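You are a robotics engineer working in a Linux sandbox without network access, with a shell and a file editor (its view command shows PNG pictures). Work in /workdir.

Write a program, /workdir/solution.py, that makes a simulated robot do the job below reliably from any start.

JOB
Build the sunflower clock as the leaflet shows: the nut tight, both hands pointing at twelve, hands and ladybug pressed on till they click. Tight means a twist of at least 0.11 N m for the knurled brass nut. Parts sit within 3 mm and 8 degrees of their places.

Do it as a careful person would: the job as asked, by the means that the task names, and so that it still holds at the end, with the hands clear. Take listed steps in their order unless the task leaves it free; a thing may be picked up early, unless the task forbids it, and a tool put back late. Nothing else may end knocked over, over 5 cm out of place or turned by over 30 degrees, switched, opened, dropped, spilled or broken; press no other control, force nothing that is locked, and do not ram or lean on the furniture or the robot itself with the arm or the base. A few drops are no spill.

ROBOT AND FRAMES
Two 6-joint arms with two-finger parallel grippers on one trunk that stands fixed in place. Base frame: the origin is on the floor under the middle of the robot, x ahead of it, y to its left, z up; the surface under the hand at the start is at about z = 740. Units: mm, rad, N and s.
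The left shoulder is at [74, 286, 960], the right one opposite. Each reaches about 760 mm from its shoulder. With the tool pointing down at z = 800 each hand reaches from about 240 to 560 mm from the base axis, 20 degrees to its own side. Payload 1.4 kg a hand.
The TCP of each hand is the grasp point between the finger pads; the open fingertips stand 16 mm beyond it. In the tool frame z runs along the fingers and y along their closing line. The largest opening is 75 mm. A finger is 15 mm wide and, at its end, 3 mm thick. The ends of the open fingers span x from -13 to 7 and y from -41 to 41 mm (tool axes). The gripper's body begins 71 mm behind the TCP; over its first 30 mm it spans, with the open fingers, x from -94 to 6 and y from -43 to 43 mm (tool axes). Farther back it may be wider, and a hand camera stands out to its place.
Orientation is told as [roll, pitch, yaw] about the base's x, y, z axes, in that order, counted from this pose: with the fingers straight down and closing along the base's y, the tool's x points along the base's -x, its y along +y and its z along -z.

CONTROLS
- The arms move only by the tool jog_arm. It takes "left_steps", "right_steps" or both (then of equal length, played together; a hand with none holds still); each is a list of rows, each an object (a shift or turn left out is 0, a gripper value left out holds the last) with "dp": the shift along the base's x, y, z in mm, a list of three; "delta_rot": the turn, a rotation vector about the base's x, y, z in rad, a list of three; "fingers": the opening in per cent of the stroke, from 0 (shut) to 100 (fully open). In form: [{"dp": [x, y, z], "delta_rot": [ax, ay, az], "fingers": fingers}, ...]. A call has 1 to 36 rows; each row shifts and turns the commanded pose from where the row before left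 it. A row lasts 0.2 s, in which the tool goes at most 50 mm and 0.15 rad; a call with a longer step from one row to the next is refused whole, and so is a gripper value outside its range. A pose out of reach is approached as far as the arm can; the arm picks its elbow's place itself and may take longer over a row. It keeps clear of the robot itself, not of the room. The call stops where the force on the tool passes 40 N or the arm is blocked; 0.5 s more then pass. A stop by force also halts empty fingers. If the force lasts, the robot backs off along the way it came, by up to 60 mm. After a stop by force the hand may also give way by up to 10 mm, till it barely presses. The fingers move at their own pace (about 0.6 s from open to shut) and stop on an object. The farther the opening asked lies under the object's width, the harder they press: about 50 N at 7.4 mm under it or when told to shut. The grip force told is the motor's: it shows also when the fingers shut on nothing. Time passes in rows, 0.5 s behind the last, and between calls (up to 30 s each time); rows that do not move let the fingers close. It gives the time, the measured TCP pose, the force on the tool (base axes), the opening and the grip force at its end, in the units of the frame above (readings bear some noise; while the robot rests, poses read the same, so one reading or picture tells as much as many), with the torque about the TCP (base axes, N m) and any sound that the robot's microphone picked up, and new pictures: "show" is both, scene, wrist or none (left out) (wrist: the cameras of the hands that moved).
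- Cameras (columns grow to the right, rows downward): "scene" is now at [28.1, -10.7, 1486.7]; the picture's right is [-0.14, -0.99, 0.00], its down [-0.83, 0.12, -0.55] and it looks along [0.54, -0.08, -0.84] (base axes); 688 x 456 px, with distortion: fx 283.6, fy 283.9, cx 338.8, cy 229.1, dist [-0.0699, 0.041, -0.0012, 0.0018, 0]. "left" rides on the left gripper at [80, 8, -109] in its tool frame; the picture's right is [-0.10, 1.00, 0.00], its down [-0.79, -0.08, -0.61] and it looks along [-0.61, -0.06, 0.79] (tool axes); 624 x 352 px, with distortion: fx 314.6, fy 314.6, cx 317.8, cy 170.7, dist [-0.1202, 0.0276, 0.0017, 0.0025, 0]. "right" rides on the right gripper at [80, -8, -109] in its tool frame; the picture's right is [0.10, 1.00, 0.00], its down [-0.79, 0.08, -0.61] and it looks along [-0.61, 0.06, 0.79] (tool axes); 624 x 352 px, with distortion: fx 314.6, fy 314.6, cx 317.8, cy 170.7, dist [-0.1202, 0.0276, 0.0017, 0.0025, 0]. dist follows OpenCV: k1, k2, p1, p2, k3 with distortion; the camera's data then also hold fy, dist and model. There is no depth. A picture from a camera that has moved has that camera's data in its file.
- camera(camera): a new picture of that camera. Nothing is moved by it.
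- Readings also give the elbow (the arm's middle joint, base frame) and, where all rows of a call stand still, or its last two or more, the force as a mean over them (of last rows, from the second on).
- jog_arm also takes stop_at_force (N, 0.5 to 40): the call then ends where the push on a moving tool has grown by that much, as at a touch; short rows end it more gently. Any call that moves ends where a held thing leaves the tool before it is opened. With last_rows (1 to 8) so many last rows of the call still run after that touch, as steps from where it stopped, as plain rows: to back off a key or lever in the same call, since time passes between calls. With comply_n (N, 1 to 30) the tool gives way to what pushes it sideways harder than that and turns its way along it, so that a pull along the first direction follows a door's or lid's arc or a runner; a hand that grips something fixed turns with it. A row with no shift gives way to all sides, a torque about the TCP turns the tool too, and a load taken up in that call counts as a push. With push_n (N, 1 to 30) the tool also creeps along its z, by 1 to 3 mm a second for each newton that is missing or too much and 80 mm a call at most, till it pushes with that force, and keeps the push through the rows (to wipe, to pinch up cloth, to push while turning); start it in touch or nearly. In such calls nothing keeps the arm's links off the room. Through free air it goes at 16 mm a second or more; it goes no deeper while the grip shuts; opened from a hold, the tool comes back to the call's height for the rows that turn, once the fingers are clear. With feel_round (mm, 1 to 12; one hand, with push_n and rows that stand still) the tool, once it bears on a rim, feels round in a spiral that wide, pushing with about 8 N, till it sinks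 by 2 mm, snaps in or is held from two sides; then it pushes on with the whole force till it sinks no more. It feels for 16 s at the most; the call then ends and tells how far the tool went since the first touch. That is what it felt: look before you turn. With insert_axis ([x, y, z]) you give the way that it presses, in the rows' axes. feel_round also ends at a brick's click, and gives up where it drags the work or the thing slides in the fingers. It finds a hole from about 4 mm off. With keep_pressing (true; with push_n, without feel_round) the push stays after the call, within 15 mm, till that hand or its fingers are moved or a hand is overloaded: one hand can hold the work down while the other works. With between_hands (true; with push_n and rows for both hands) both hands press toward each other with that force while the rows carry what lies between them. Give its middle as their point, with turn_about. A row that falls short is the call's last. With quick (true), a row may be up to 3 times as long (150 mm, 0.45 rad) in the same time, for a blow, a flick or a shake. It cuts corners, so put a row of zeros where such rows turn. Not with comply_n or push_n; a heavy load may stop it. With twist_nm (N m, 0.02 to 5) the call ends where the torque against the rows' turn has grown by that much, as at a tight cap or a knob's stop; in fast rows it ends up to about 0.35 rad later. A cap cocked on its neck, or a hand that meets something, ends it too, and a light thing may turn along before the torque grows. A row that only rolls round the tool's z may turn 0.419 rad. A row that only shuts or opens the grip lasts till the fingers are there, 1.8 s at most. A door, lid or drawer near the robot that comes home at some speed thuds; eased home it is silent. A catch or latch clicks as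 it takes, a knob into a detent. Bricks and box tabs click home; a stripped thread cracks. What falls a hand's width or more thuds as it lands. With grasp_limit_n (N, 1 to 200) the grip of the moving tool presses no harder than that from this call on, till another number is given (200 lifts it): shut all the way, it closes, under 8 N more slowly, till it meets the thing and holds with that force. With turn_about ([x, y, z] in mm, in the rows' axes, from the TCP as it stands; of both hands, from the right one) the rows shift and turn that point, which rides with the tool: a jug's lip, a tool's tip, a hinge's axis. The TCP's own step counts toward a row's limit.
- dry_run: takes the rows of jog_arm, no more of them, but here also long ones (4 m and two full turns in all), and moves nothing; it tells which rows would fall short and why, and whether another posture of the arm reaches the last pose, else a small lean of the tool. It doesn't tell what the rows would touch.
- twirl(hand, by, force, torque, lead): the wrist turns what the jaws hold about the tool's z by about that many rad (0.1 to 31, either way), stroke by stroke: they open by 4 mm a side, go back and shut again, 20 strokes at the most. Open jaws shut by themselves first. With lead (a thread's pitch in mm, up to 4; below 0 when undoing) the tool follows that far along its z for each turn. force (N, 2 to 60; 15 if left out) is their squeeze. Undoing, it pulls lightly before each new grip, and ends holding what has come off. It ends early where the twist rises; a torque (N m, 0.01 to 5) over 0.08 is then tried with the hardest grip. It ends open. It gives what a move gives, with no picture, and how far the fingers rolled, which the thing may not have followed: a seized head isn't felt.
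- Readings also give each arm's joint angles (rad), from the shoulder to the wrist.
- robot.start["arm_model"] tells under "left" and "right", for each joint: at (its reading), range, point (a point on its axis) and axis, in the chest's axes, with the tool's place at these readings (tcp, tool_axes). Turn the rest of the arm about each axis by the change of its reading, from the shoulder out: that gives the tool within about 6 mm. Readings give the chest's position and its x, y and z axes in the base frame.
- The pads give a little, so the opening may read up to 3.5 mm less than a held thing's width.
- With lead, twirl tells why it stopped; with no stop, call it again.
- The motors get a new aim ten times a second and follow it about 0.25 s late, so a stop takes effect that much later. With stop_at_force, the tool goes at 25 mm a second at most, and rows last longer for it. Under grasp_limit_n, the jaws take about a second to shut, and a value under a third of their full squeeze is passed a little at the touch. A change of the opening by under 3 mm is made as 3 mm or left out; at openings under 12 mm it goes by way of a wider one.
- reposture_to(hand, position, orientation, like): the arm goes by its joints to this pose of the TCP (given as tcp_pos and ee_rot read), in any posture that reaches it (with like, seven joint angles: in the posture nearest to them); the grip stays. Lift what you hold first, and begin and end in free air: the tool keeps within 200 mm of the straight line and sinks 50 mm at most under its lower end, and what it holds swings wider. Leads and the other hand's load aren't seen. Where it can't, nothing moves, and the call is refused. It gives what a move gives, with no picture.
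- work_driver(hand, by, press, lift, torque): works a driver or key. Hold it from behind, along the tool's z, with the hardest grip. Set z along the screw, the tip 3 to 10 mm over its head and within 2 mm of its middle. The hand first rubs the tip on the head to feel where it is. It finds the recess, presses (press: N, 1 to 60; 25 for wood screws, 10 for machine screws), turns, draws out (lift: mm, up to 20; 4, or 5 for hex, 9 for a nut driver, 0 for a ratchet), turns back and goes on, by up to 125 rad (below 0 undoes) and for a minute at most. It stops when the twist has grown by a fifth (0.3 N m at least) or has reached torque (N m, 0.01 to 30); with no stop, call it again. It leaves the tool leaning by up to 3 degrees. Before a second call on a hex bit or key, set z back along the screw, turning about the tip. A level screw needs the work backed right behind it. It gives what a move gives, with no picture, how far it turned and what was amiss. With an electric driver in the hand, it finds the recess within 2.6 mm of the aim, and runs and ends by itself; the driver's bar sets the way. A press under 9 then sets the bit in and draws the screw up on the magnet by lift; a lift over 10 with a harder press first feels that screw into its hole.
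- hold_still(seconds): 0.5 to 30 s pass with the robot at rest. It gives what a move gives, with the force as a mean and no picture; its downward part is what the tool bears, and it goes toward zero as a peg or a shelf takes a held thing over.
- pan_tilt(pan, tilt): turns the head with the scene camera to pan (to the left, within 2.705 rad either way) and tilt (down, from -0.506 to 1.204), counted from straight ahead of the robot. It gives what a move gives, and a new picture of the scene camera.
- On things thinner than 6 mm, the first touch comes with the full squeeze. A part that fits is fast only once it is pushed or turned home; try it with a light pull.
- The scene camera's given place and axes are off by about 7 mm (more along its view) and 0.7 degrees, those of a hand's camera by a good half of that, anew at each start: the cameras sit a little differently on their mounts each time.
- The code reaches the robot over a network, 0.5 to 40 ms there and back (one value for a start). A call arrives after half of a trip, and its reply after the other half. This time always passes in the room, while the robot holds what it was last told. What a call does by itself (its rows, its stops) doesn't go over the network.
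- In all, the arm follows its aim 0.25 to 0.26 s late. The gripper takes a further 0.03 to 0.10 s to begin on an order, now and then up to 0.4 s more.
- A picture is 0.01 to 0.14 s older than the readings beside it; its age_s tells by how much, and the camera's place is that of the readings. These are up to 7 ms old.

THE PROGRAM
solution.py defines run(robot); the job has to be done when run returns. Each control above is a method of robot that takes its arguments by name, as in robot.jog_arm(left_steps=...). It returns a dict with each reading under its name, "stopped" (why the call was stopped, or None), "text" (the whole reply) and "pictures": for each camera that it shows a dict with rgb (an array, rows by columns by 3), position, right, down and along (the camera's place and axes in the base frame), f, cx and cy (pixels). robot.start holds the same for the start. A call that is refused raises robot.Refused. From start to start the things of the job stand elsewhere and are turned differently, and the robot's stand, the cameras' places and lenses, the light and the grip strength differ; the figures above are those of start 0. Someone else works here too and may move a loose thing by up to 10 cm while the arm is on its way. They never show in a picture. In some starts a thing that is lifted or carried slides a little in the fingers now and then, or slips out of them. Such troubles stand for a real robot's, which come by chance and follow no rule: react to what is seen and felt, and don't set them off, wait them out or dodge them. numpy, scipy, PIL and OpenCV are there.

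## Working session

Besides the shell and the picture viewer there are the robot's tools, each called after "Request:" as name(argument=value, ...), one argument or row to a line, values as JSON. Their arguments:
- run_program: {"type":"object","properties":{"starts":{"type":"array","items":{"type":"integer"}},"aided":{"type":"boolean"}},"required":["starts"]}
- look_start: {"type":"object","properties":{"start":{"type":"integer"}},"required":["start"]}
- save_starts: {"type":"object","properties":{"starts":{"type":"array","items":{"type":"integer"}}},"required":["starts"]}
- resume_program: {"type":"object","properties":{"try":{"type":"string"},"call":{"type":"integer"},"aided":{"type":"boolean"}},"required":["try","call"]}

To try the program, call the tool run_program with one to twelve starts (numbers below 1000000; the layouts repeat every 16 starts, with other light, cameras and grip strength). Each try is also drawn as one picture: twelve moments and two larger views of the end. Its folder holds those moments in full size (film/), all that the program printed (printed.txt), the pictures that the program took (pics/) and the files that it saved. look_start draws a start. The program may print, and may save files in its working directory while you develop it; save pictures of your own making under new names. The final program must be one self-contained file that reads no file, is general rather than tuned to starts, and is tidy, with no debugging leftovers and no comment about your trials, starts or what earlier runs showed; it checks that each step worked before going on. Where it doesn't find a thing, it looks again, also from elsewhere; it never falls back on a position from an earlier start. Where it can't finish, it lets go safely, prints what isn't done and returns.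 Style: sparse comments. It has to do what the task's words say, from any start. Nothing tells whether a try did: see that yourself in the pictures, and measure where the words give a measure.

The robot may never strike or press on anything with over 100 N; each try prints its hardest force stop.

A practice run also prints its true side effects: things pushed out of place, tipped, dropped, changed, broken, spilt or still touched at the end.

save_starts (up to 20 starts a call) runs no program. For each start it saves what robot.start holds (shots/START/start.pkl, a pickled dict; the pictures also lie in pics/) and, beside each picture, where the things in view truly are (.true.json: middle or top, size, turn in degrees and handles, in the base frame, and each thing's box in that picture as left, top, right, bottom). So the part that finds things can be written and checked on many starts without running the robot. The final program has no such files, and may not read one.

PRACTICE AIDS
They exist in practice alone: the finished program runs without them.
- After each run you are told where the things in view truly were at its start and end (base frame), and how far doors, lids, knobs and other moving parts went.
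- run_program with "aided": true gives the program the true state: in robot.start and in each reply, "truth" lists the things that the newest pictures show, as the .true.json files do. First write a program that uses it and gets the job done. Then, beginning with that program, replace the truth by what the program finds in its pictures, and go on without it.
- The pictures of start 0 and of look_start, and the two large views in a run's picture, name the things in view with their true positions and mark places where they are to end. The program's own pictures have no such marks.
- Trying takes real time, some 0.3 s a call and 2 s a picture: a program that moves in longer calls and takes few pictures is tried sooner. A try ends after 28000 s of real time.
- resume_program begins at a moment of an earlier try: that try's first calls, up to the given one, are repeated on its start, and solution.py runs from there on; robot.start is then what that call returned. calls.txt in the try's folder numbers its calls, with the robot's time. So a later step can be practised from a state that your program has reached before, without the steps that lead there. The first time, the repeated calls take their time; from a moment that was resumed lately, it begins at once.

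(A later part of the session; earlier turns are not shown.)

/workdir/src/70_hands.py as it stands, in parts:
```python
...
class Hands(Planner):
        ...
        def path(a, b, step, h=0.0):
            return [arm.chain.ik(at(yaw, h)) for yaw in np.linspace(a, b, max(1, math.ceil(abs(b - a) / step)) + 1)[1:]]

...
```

View /workdir/view/e1.png

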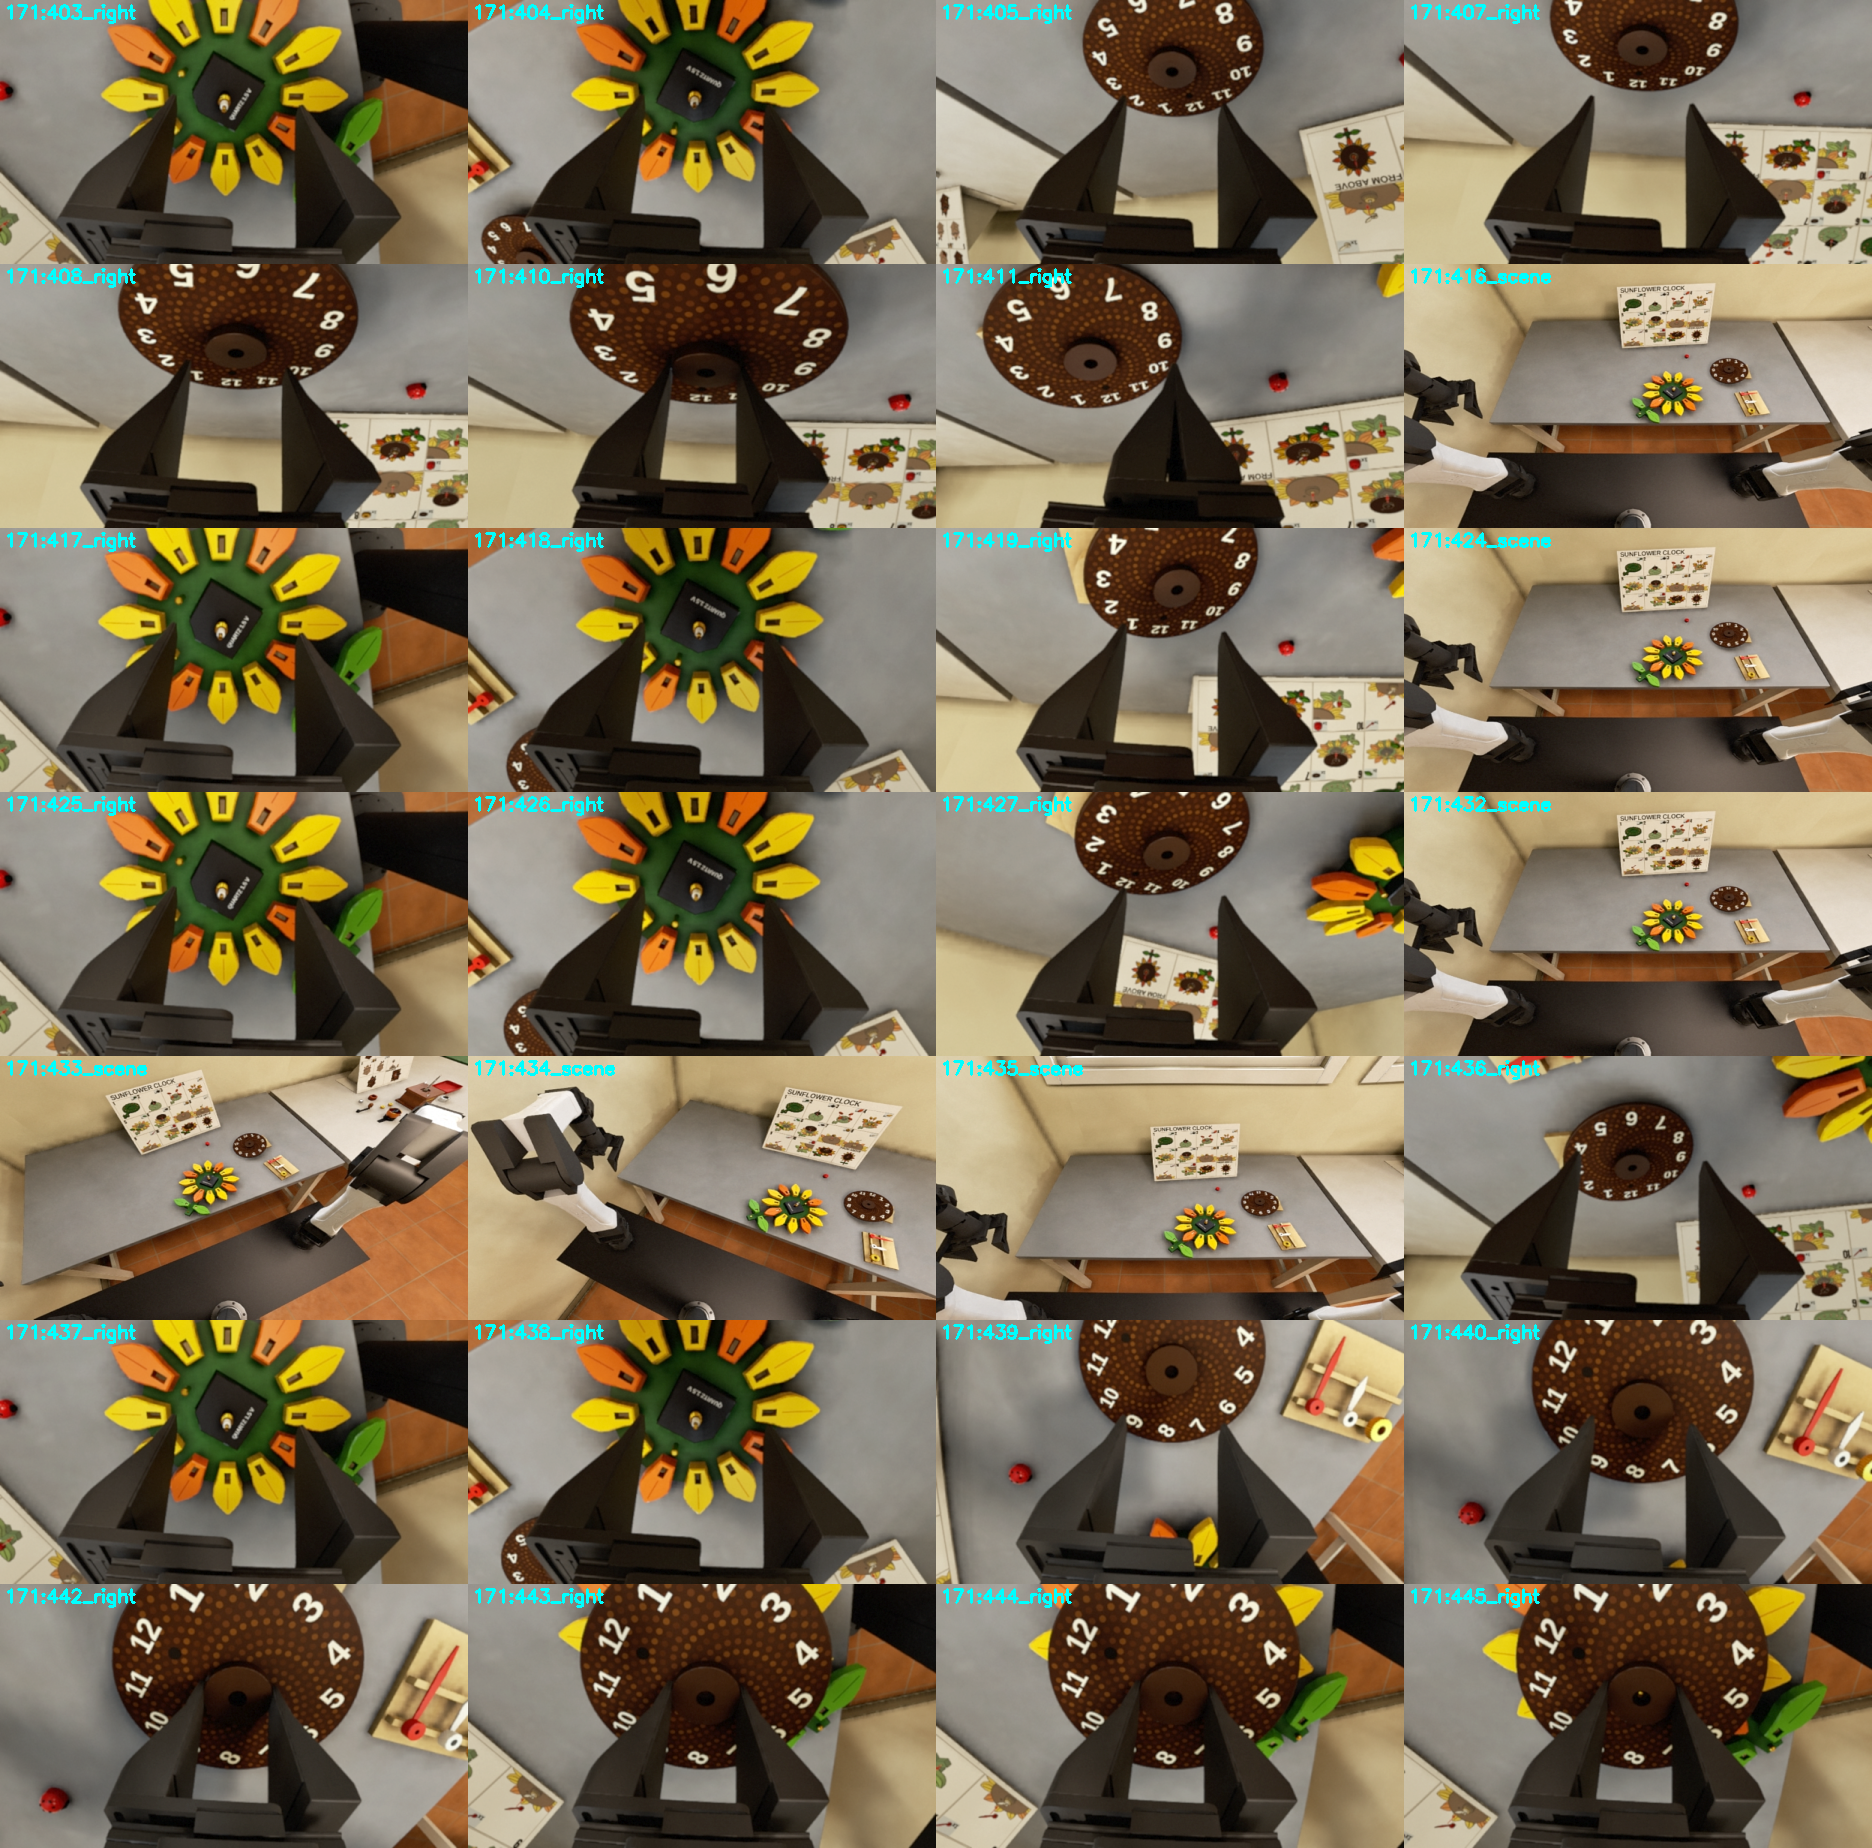

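View /workdir/view/e2.png

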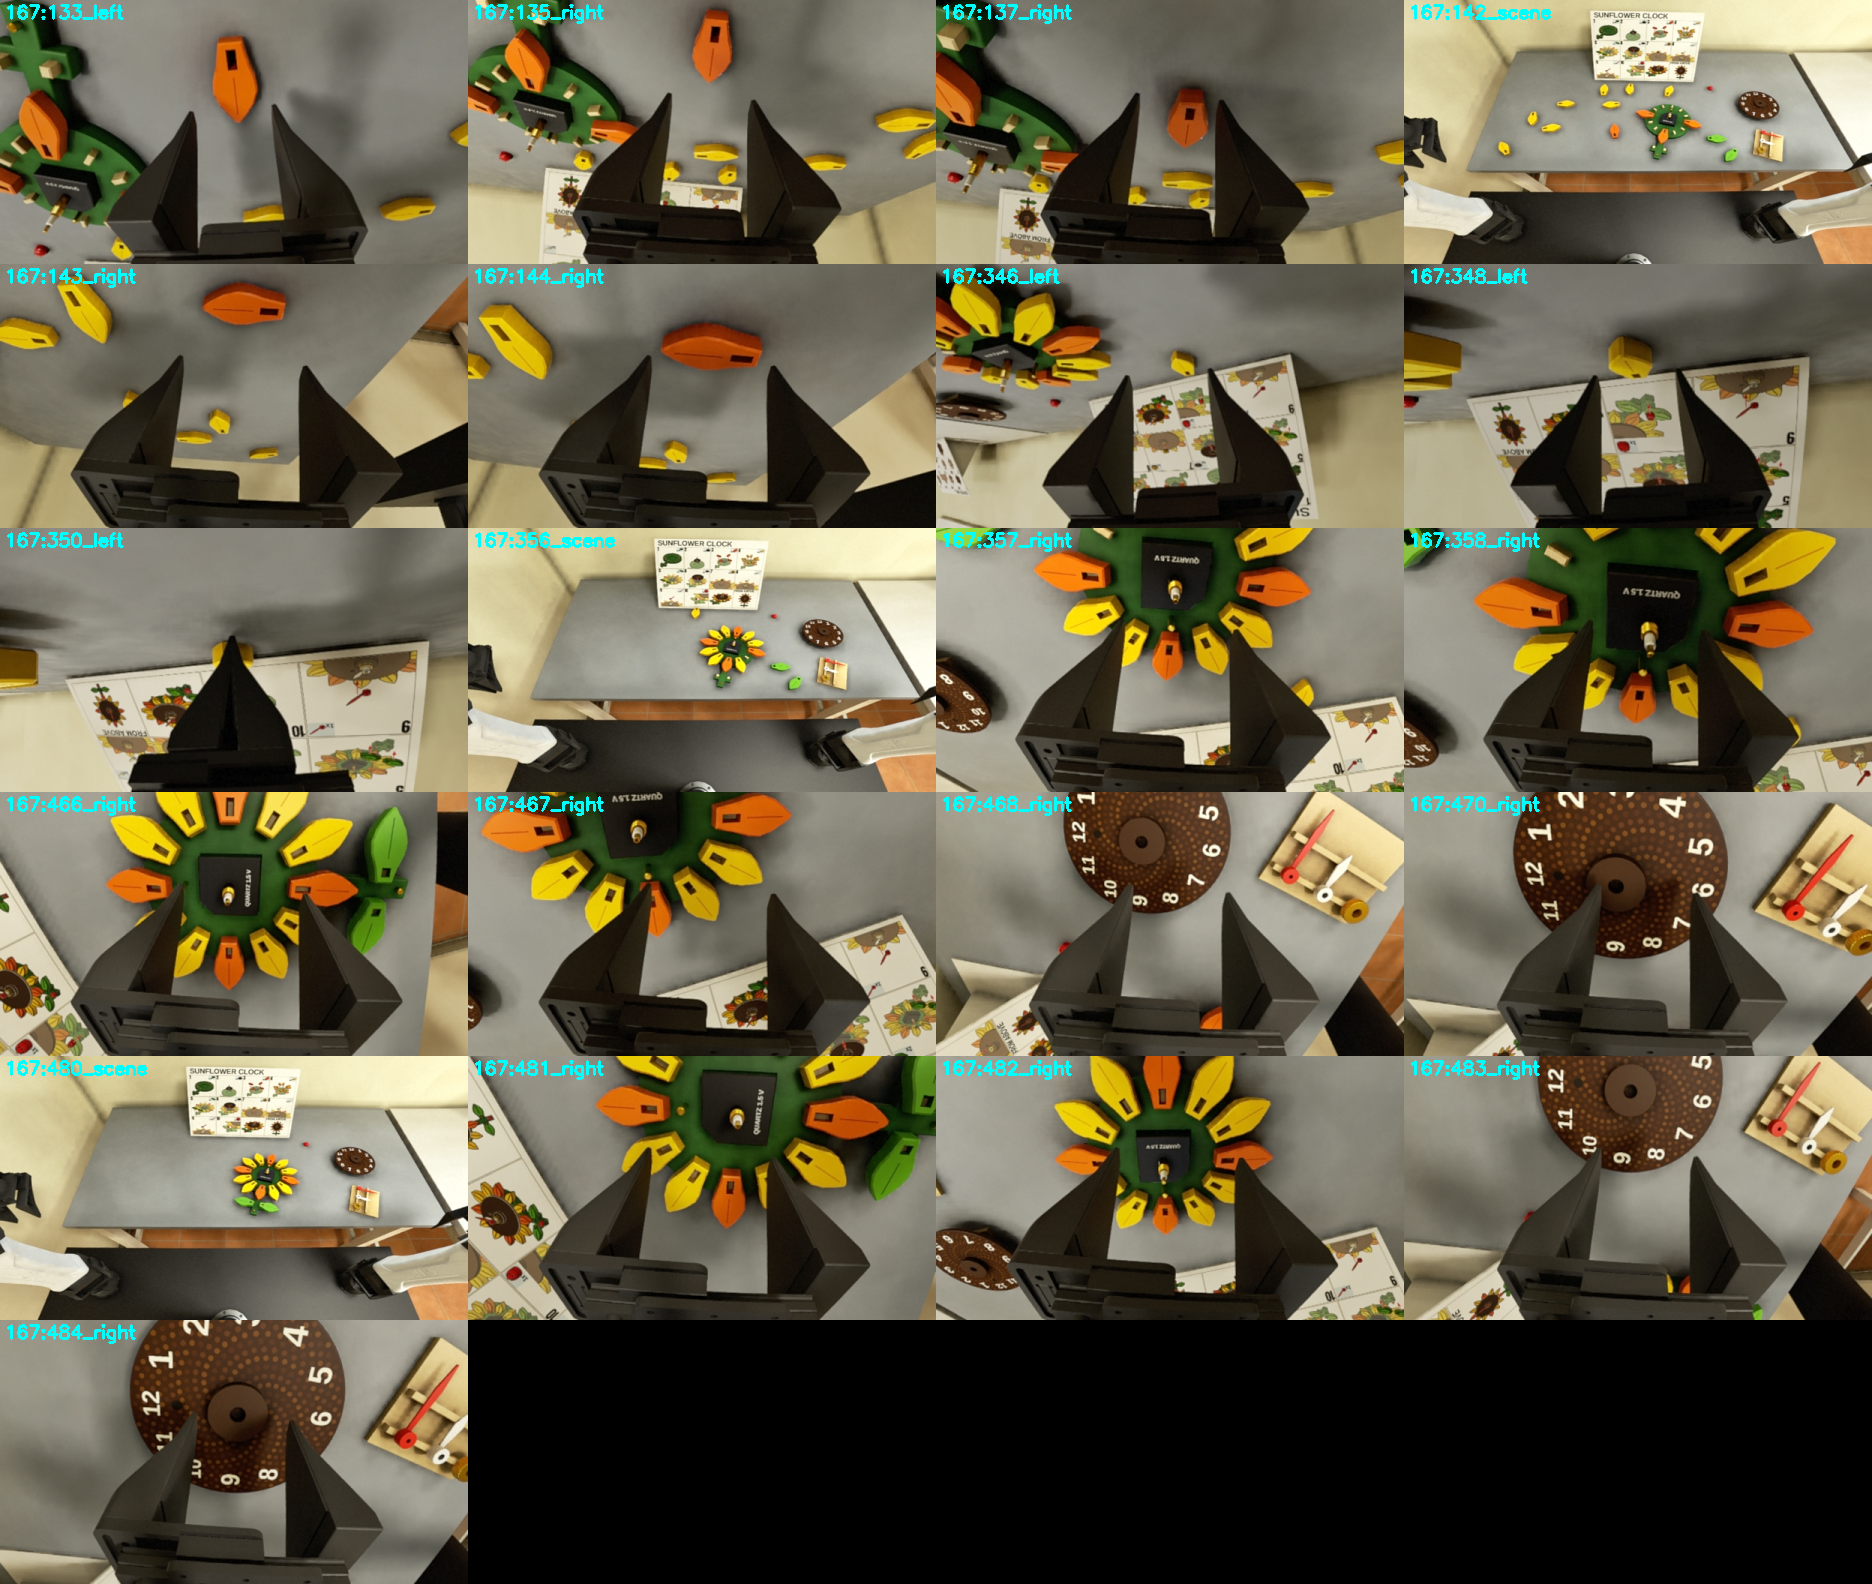

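View /workdir/view/e3.png

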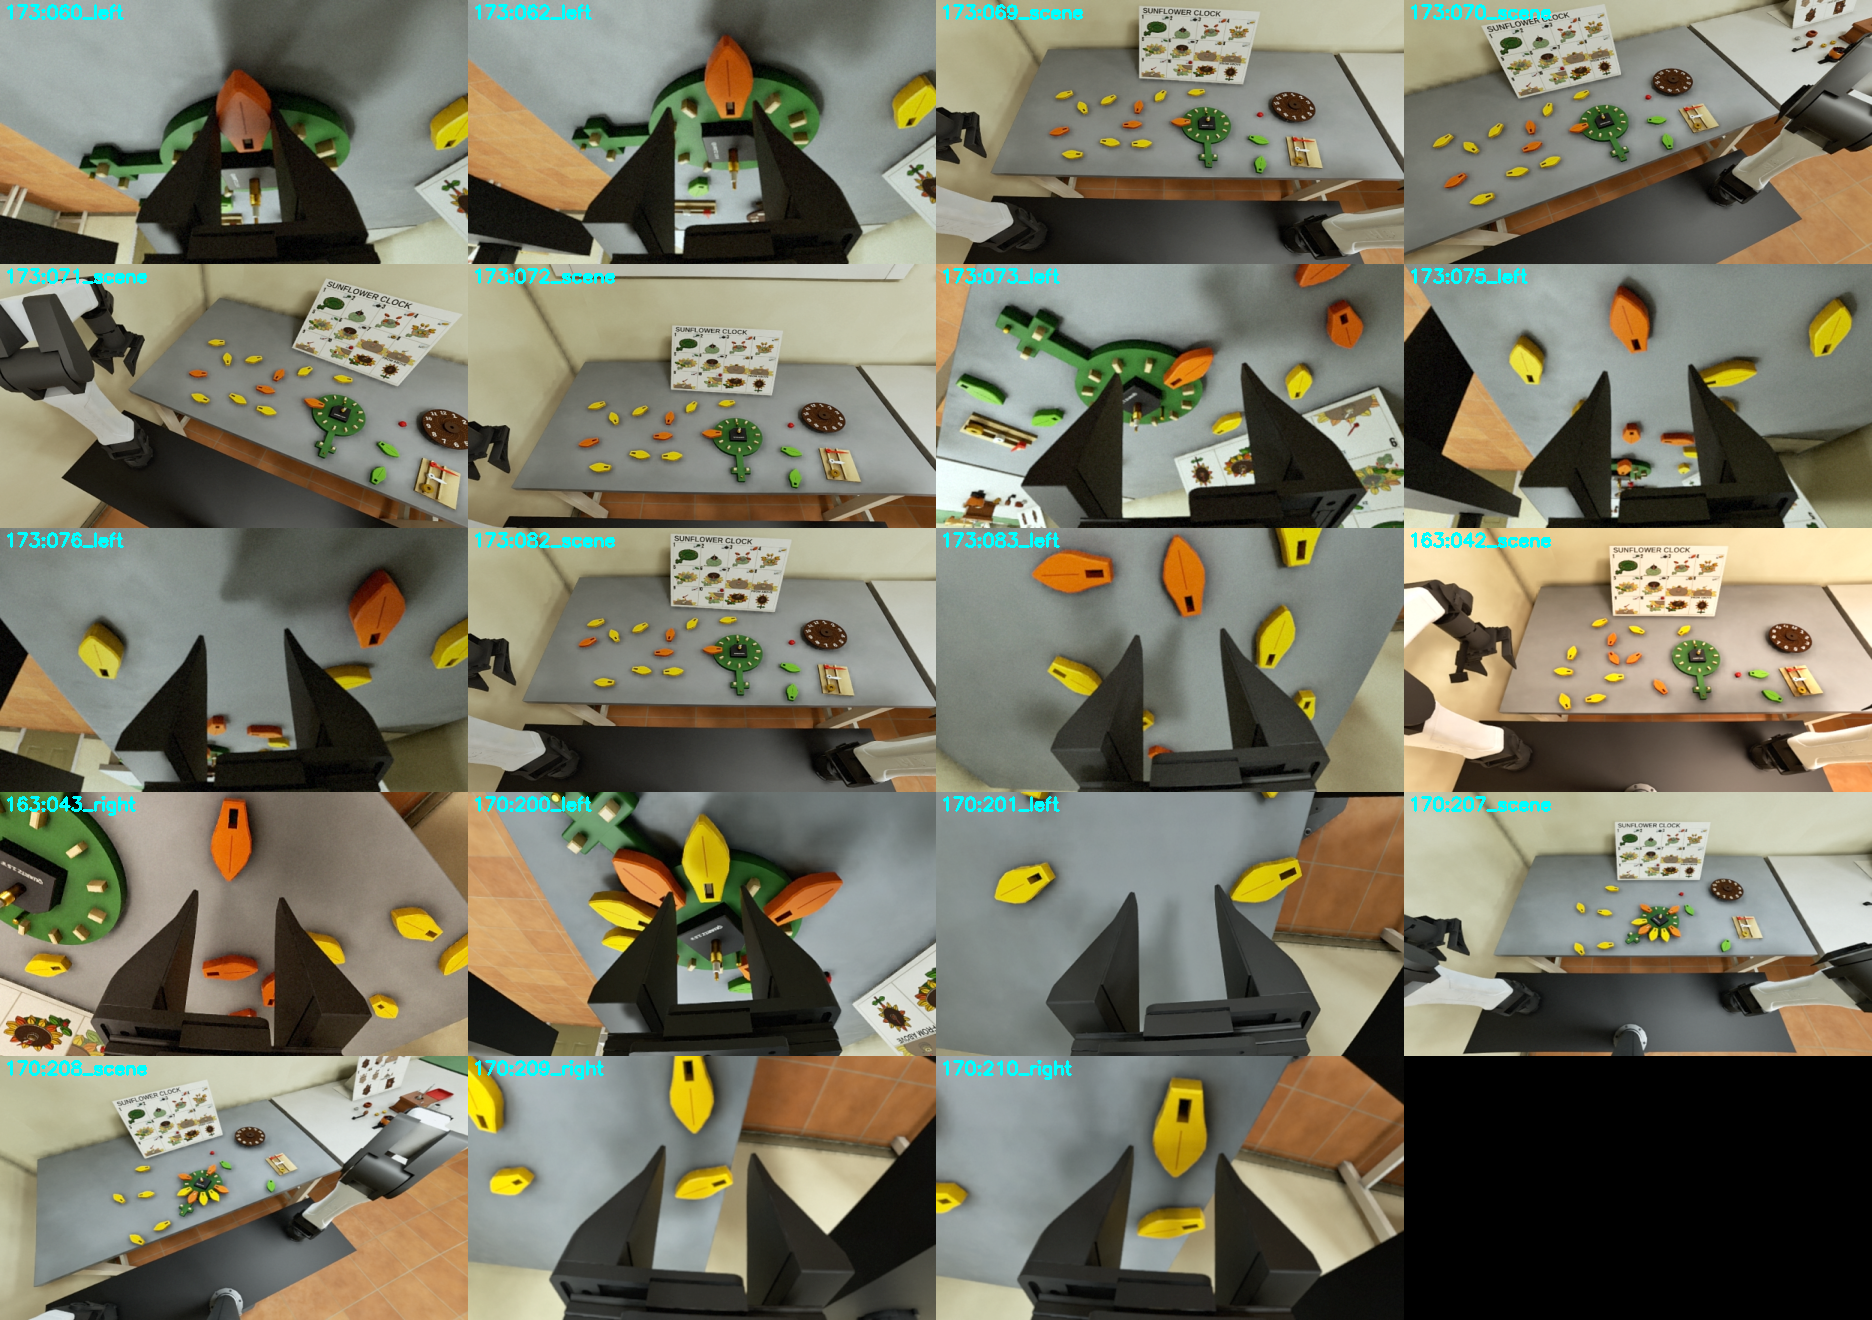

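```bash
cd /workdir && rm -f view/e?.png view/s.png && cat > dev/ends2.py <<'E'
import sys,glob,os,cv2,numpy as np
ims=[]
for r in sys.argv[1:]:
    d=glob.glob('/workdir/runs/'+r+'*')[0]
    fs=sorted((int(os.path.basename(f).split('_')[0]),f) for f in glob.glob(d+'/pics/*t.png'))
    n=[a for a,_ in fs]
    # after a press: follows the poised picture, and is followed by the next part's approach
    pick=[i for i in range(2,len(n)-1) if 3<=n[i]-n[i-1]<=8 and n[i-1]-n[i-2]>=4 and n[i+1]-n[i]<=4 and (i+2>=len(n) or n[i+2]-n[i+1]<=4)][-1:]+[len(n)-1]
    print(r,[n[i] for i in pick],n[-22:])
    for i in pick:
        im=cv2.imread(fs[i][1]);im=(255*(im/255.)**.75).astype(np.uint8)
        im=im[0:250,160:470].copy()
        cv2.putText(im,r[-3:]+':%d'%n[i],(4,18),0,.6,(255,255,0),2);ims.append(im)
cv2.imwrite('/workdir/view/s.png',np.vstack([np.hstack(ims[k:k+6]) for k in range(0,len(ims),6)]))
E
python dev/ends2.py 050_start{180,181,182,185,191,183,187,184,212,213,214,217}
```

```text
050_start180 [542, 566] [482, 484, 485, 486, 496, 501, 502, 503, 505, 506, 507, 518, 526, 537, 542, 543, 544, 548, 549, 550, 559, 566]
050_start181 [551, 630] [536, 538, 539, 540, 546, 551, 552, 554, 558, 559, 562, 563, 564, 566, 567, 568, 587, 597, 604, 614, 624, 630]
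050_start182 [549, 571] [496, 497, 498, 501, 502, 503, 522, 527, 528, 529, 531, 532, 533, 544, 549, 550, 551, 554, 555, 556, 565, 571]
050_start185 [643, 678] [621, 626, 627, 628, 630, 631, 632, 638, 643, 644, 646, 648, 651, 652, 655, 656, 657, 659, 660, 661, 672, 678]
050_start191 [662, 685] [565, 566, 581, 605, 614, 621, 622, 623, 625, 626, 627, 637, 648, 656, 662, 664, 665, 667, 668, 669, 679, 685]
050_start183 [603, 644] [603, 605, 606, 607, 609, 610, 611, 612, 614, 615, 617, 619, 620, 623, 624, 625, 627, 629, 630, 631, 640, 644]
050_start187 [652, 685] [588, 589, 590, 596, 616, 623, 634, 640, 646, 652, 653, 656, 659, 660, 663, 664, 665, 668, 669, 670, 679, 685]
050_start184 [604, 633] [573, 574, 576, 578, 579, 580, 590, 599, 604, 605, 606, 607, 609, 610, 613, 615, 616, 618, 619, 620, 627, 633]
050_start212 [528, 551] [488, 489, 490, 492, 493, 494, 504, 510, 511, 512, 514, 515, 516, 523, 528, 529, 530, 532, 533, 535, 544, 551]
050_start213 [561, 592] [535, 542, 543, 544, 546, 547, 548, 556, 561, 562, 563, 565, 568, 569, 573, 574, 575, 577, 578, 579, 586, 592]
050_start214 [560, 594] [498, 499, 500, 514, 524, 529, 530, 531, 533, 534, 535, 545, 554, 560, 562, 563, 565, 566, 567, 577, 588, 594]
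050_start217 [558, 595] [533, 539, 540, 541, 543, 544, 545, 552, 558, 559, 561, 563, 567, 568, 571, 572, 573, 576, 577, 578, 588, 595]
```

View /workdir/view/s.png

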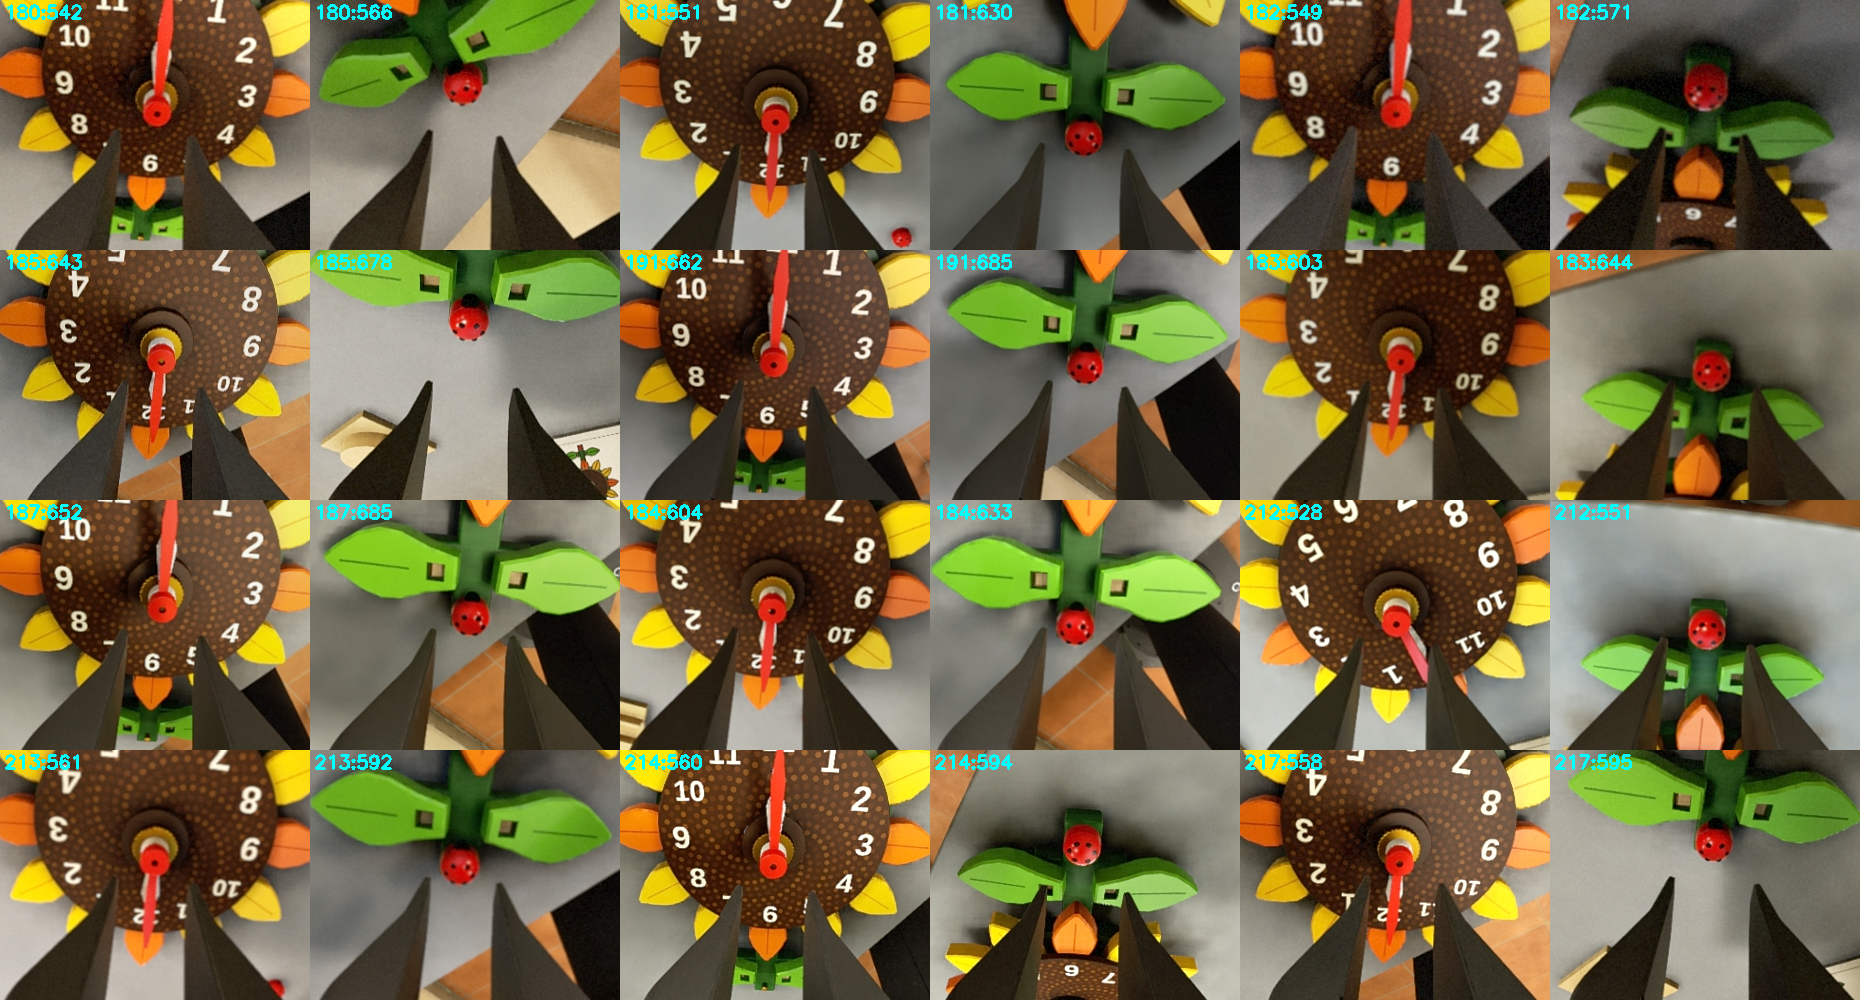

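```bash
cd /workdir && wc -l solution.py && md5sum solution.py && ls -d */ | head -50 && cat dev/ends2.py
```

```text
2129 solution.py
b3161f62802aaca50058dd573dc48a36  solution.py
dev/
old/
pics/
runs/
shots/
src/
start0/
view/
import sys,glob,os,cv2,numpy as np
ims=[]
for r in sys.argv[1:]:
    d=glob.glob('/workdir/runs/'+r+'*')[0]
    fs=sorted((int(os.path.basename(f).split('_')[0]),f) for f in glob.glob(d+'/pics/*t.png'))
    n=[a for a,_ in fs]
    # after a press: follows the poised picture, and is followed by the next part's approach
    pick=[i for i in range(2,len(n)-1) if 3<=n[i]-n[i-1]<=8 and n[i-1]-n[i-2]>=4 and n[i+1]-n[i]<=4 and (i+2>=len(n) or n[i+2]-n[i+1]<=4)][-1:]+[len(n)-1]
    print(r,[n[i] for i in pick],n[-22:])
    for i in pick:
        im=cv2.imread(fs[i][1]);im=(255*(im/255.)**.75).astype(np.uint8)
        im=im[0:250,160:470].copy()
        cv2.putText(im,r[-3:]+':%d'%n[i],(4,18),0,.6,(255,255,0),2);ims.append(im)
cv2.imwrite('/workdir/view/s.png',np.vstack([np.hstack(ims[k:k+6]) for k in range(0,len(ims),6)]))
```

```bash
cd /workdir && for s in 185 191 183; do d=$(ls -d runs/050_start$s*); echo "== $d"; cat $d/printed.txt | head -40; ls $d/pics | grep png | tr '\n' ' ' | sed 's/\.png//g' | fold -w 200 | head -20; echo; done; cat dev/sheet.py
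```

```text
== runs/050_start185
Trying again: the fingers don't get down to their place.
Trying again: the yellow petal can't be brought to its seat.
Trying again: the yellow petal can't be brought to its seat.
Trying again: the yellow petal can't be brought to its seat.
Trying again: the yellow petal can't be brought to its seat.
Trying again: the fingers don't get down to their place.
Trying again: the yellow petal isn't where it was.
000_left 000_right 000_scene 004_scene 006_scene 007_right 009_right 010_right 012_right 013_right 015_right 018_right 020_right 022_right 029_right 031_right 032_right 034_right 041_right 042_right 0
44_right 046_right 047_right 049_right 057_right 059_right 060_right 062_right 065_right 067_right 068_right 075_right 084_right 087_right 090_left 091_left 093_left 094_left 095_left 097_left 099_lef
t 100_left 102_left 110_left 113_left 114_left 115_left 120_left 121_left 125_left 127_right 129_right 131_right 132_right 133_right 144_right 146_right 149_left 150_left 152_left 153_left 155_left 16
2_left 164_left 165_left 167_left 169_left 170_left 171_left 181_left 183_left 184_left 185_left 188_left 189_left 190_left 197_left 200_left 201_left 202_left 204_left 205_left 209_left 211_right 212
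_right 215_right 216_right 217_right 227_right 229_right 231_left 232_left 234_left 236_left 239_left 241_right 242_right 245_right 246_right 247_right 258_right 261_right 263_left 264_left 266_left 2
67_left 271_left 273_right 274_right 276_right 277_right 278_right 285_right 287_right 289_left 290_left 291_left 293_left 296_left 297_left 300_left 302_right 303_right 305_right 307_right 308_right 
318_right 320_right 322_left 325_left 335_scene 336_left 337_left 342_scene 343_left 344_left 349_scene 350_scene 351_scene 352_scene 353_left 354_left 355_left 360_scene 361_scene 362_scene 363_scene
 364_left 365_left 370_scene 371_scene 372_scene 373_scene 374_left 375_left 377_left 387_scene 388_scene 389_scene 390_scene 391_right 392_right 393_right 395_left 396_left 397_left 403_scene 404_sce
ne 405_scene 406_scene 407_left 408_left 409_left 410_left 412_left 416_left 417_left 420_left 422_right 423_right 427_right 428_right 429_right 436_right 438_right 439_right 440_right 442_right 443_r
ight 444_right 450_right 452_right 453_right 454_right 457_right 458_right 459_right 474_right 476_right 477_right 478_right 479_right 481_right 483_right 485_right 488_right 489_right 490_right 492_r
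ight 493_right 494_right 495_right 504_right 505_right 506_right 509_right 510_right 511_right 513_right 520_right 521_right 527_right 533_right 540_right 546_right 554_right 560_right 566_right 573_r
ight 579_right 596_right 597_right 598_right 600_right 601_right 603_right 613_right 621_right 626_right 627_right 628_right 630_right 631_right 632_right 638_right 643_right 644_right 646_right 648_r
ight 651_right 652_right 655_right 656_right 657_right 659_right 660_right 661_right 672_right 678_right 
== runs/050_start191
Trying again: the fingers don't get down to their place.
000_left 000_right 000_scene 003_scene 005_scene 006_right 008_right 009_right 011_right 012_right 014_right 016_right 018_right 019_right 029_right 031_right 034_right 035_right 038_right 039_right 0
41_right 052_right 055_right 058_left 059_left 061_left 062_left 064_left 066_left 068_left 071_left 074_left 077_right 078_right 082_right 083_right 084_right 093_right 096_right 098_left 101_left 10
4_left 105_left 109_left 111_right 113_right 115_right 116_right 117_right 118_right 127_right 129_right 131_right 132_right 140_right 143_left 145_left 147_left 148_left 152_left 154_right 156_right 
158_right 159_right 160_right 168_right 176_right 178_right 180_right 182_right 184_right 185_right 186_right 193_right 204_right 206_right 209_right 210_right 221_scene 222_left 223_left 225_left 226
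_left 228_left 235_left 237_left 238_left 239_left 242_left 243_left 244_left 251_left 253_left 254_left 256_left 258_left 259_left 262_left 263_left 264_left 268_left 269_left 272_left 273_left 274_l
eft 277_left 278_left 281_left 283_right 284_right 288_right 289_right 290_right 300_right 302_right 303_right 304_right 309_right 310_right 311_right 318_right 320_right 321_right 322_right 325_right
 326_right 328_right 336_right 338_right 340_left 342_left 344_left 346_left 349_left 351_right 352_right 355_right 358_right 359_right 365_right 367_right 369_right 370_right 372_right 373_right 374_
right 380_right 383_right 384_right 385_right 387_right 388_right 389_right 398_right 400_right 401_right 403_right 405_right 406_right 407_right 413_right 415_right 416_right 417_right 418_right 419_
right 422_right 424_right 425_right 428_right 429_right 430_right 432_right 435_right 436_right 437_right 447_right 448_right 449_right 451_right 452_right 453_right 454_right 466_right 467_right 474_
right 489_right 495_right 502_right 509_right 516_right 522_right 528_right 535_right 558_right 559_right 561_right 564_right 565_right 566_right 581_right 605_right 614_right 621_right 622_right 623_
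right 625_right 626_right 627_right 637_right 648_right 656_right 662_right 664_right 665_right 667_right 668_right 669_right 679_right 685_right 
== runs/050_start183
Trying again: the yellow petal isn't where it was.
000_left 000_right 000_scene 004_scene 006_scene 007_right 009_right 010_right 012_right 013_right 015_right 017_right 019_right 020_right 027_right 030_right 032_right 034_right 035_right 036_right 0
39_right 040_right 042_right 049_right 051_right 054_left 055_left 057_left 058_left 060_left 062_left 065_left 066_left 070_left 073_right 074_right 077_right 078_right 080_right 087_right 090_right 
093_left 094_left 096_left 097_left 101_left 103_right 105_right 107_right 108_right 109_right 119_right 121_right 124_left 126_left 128_left 129_left 132_left 135_right 136_right 138_right 139_right 
141_right 149_right 151_right 152_right 155_left 156_left 160_left 161_left 162_left 169_left 172_left 173_left 174_left 176_left 177_left 179_left 188_left 190_left 191_left 193_left 195_left 197_lef
t 200_left 203_right 204_right 207_right 208_right 210_right 216_right 218_right 219_right 221_right 225_right 226_right 227_right 236_right 238_right 241_left 242_left 244_left 245_left 249_left 251_
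right 252_right 254_right 255_right 256_right 264_right 266_right 268_left 269_left 271_left 272_left 276_left 278_right 279_right 281_right 282_right 283_right 292_right 294_right 296_left 297_left 2
99_left 301_left 302_left 306_left 311_scene 312_right 313_right 315_right 316_right 317_right 326_right 328_right 330_left 332_left 336_left 337_left 341_left 343_right 344_right 347_right 348_right 
349_right 367_right 369_right 370_right 371_right 373_right 374_right 375_right 381_right 384_right 385_right 386_right 388_right 389_right 390_right 397_right 399_right 400_right 401_right 403_right 
404_right 405_right 410_right 411_right 412_right 413_right 414_right 424_right 425_right 427_right 429_right 430_right 431_right 432_right 442_right 443_right 449_right 456_right 471_right 480_right 
487_right 493_right 499_right 508_right 515_right 530_right 531_right 532_right 534_right 535_right 536_right 546_right 555_right 562_right 563_right 564_right 566_right 567_right 568_right 580_right 
590_right 597_right 603_right 605_right 606_right 607_right 609_right 610_right 611_right 612_right 614_right 615_right 617_right 619_right 620_right 623_right 624_right 625_right 627_right 629_right 
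630_right 631_right 640_right 644_right 
# sheet.py RUN:a-b ... [cols]
import sys,glob,os,cv2,numpy as np
ims=[];cols=4
for spec in sys.argv[1:]:
    if ':' not in spec: cols=int(spec);continue
    r,ab=spec.split(':');d=glob.glob('/workdir/runs/'+r+'*')[0]
    for part in ab.split(','):
        a,b=(list(map(int,part.split('-')))*2)[:2]
        for f in sorted(glob.glob(d+'/pics/*.png')):
            n=int(os.path.basename(f).split('_')[0])
            if a<=n<=b:
                im=cv2.resize(cv2.imread(f),(468,264),interpolation=cv2.INTER_AREA);im=(255*(im/255.)**.8).astype(np.uint8)
                cv2.putText(im,r[-3:]+':'+os.path.basename(f)[:-4],(4,18),0,.6,(255,255,0),2);ims.append(im)
while len(ims)%cols: ims.append(np.zeros_like(ims[0]))
cv2.imwrite('/workdir/view/s.png',np.vstack([np.hstack(ims[k:k+cols]) for k in range(0,len(ims),cols)]));print(len(ims))
```

```bash
cd /workdir && python dev/sheet.py 050_start185:322-344,374-377,387,391-397,407-420 && sed -n '322,412p' runs/050_start185*/calls.txt | cut -c1-150 | head -100
```

```text
28
322 659.3 s jog_arm
323 660.9 s jog_arm
324 661.6 s jog_arm
325 662.7 s jog_arm
326 666.2 s jog_arm
327 667.4 s pan_tilt
328 675.7 s pan_tilt
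329 681.8 s pan_tilt
330 687.2 s pan_tilt
331 694.6 s jog_arm
332 696.7 s jog_arm
333 699.5 s jog_arm
334 701.0 s jog_arm
335 703.1 s jog_arm
336 704.2 s jog_arm
337 705.3 s jog_arm
338 706.5 s jog_arm
339 707.4 s jog_arm
340 708.5 s jog_arm
341 709.2 s jog_arm
342 712.3 s jog_arm
343 717.1 s jog_arm
344 718.2 s pan_tilt
345 726.5 s pan_tilt
346 732.2 s pan_tilt
347 737.7 s pan_tilt
348 747.3 s jog_arm
349 752.0 s jog_arm
350 756.4 s jog_arm
351 762.1 s jog_arm
352 765.7 s jog_arm
353 769.2 s jog_arm
354 773.1 s jog_arm
355 774.4 s jog_arm
356 775.4 s jog_arm
357 776.5 s jog_arm
358 779.6 s jog_arm
359 780.8 s pan_tilt
360 788.3 s pan_tilt
361 794.0 s pan_tilt
362 799.5 s pan_tilt
363 806.9 s jog_arm
364 809.2 s jog_arm
365 810.9 s jog_arm
366 812.5 s jog_arm
367 815.3 s jog_arm
368 816.8 s jog_arm
369 819.0 s jog_arm
370 819.9 s jog_arm
371 820.8 s jog_arm
372 821.9 s jog_arm
373 825.2 s jog_arm
374 826.8 s jog_arm
375 827.7 s jog_arm
376 829.0 s jog_arm
377 833.3 s jog_arm
378 838.5 s jog_arm
379 840.2 s jog_arm
380 841.6 s jog_arm
381 842.5 s jog_arm
382 843.6 s jog_arm
383 848.1 s jog_arm
384 849.3 s jog_arm
385 850.2 s jog_arm
386 851.4 s jog_arm
387 852.1 s jog_arm
388 853.0 s jog_arm
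389 854.1 s jog_arm
390 855.2 s jog_arm
391 856.6 s jog_arm
392 857.6 s jog_arm
393 858.9 s jog_arm
394 863.0 s jog_arm
395 864.9 s jog_arm
396 866.3 s jog_arm
397 868.0 s jog_arm
398 870.8 s jog_arm
399 872.1 s jog_arm
400 873.0 s jog_arm
401 874.0 s jog_arm
402 874.7 s jog_arm
403 875.8 s jog_arm
404 876.7 s jog_arm
405 878.2 s jog_arm
406 879.3 s jog_arm
407 880.7 s jog_arm
408 885.9 s jog_arm
409 887.6 s jog_arm
410 889.0 s jog_arm
411 890.6 s jog_arm
412 895.1 s jog_arm
```

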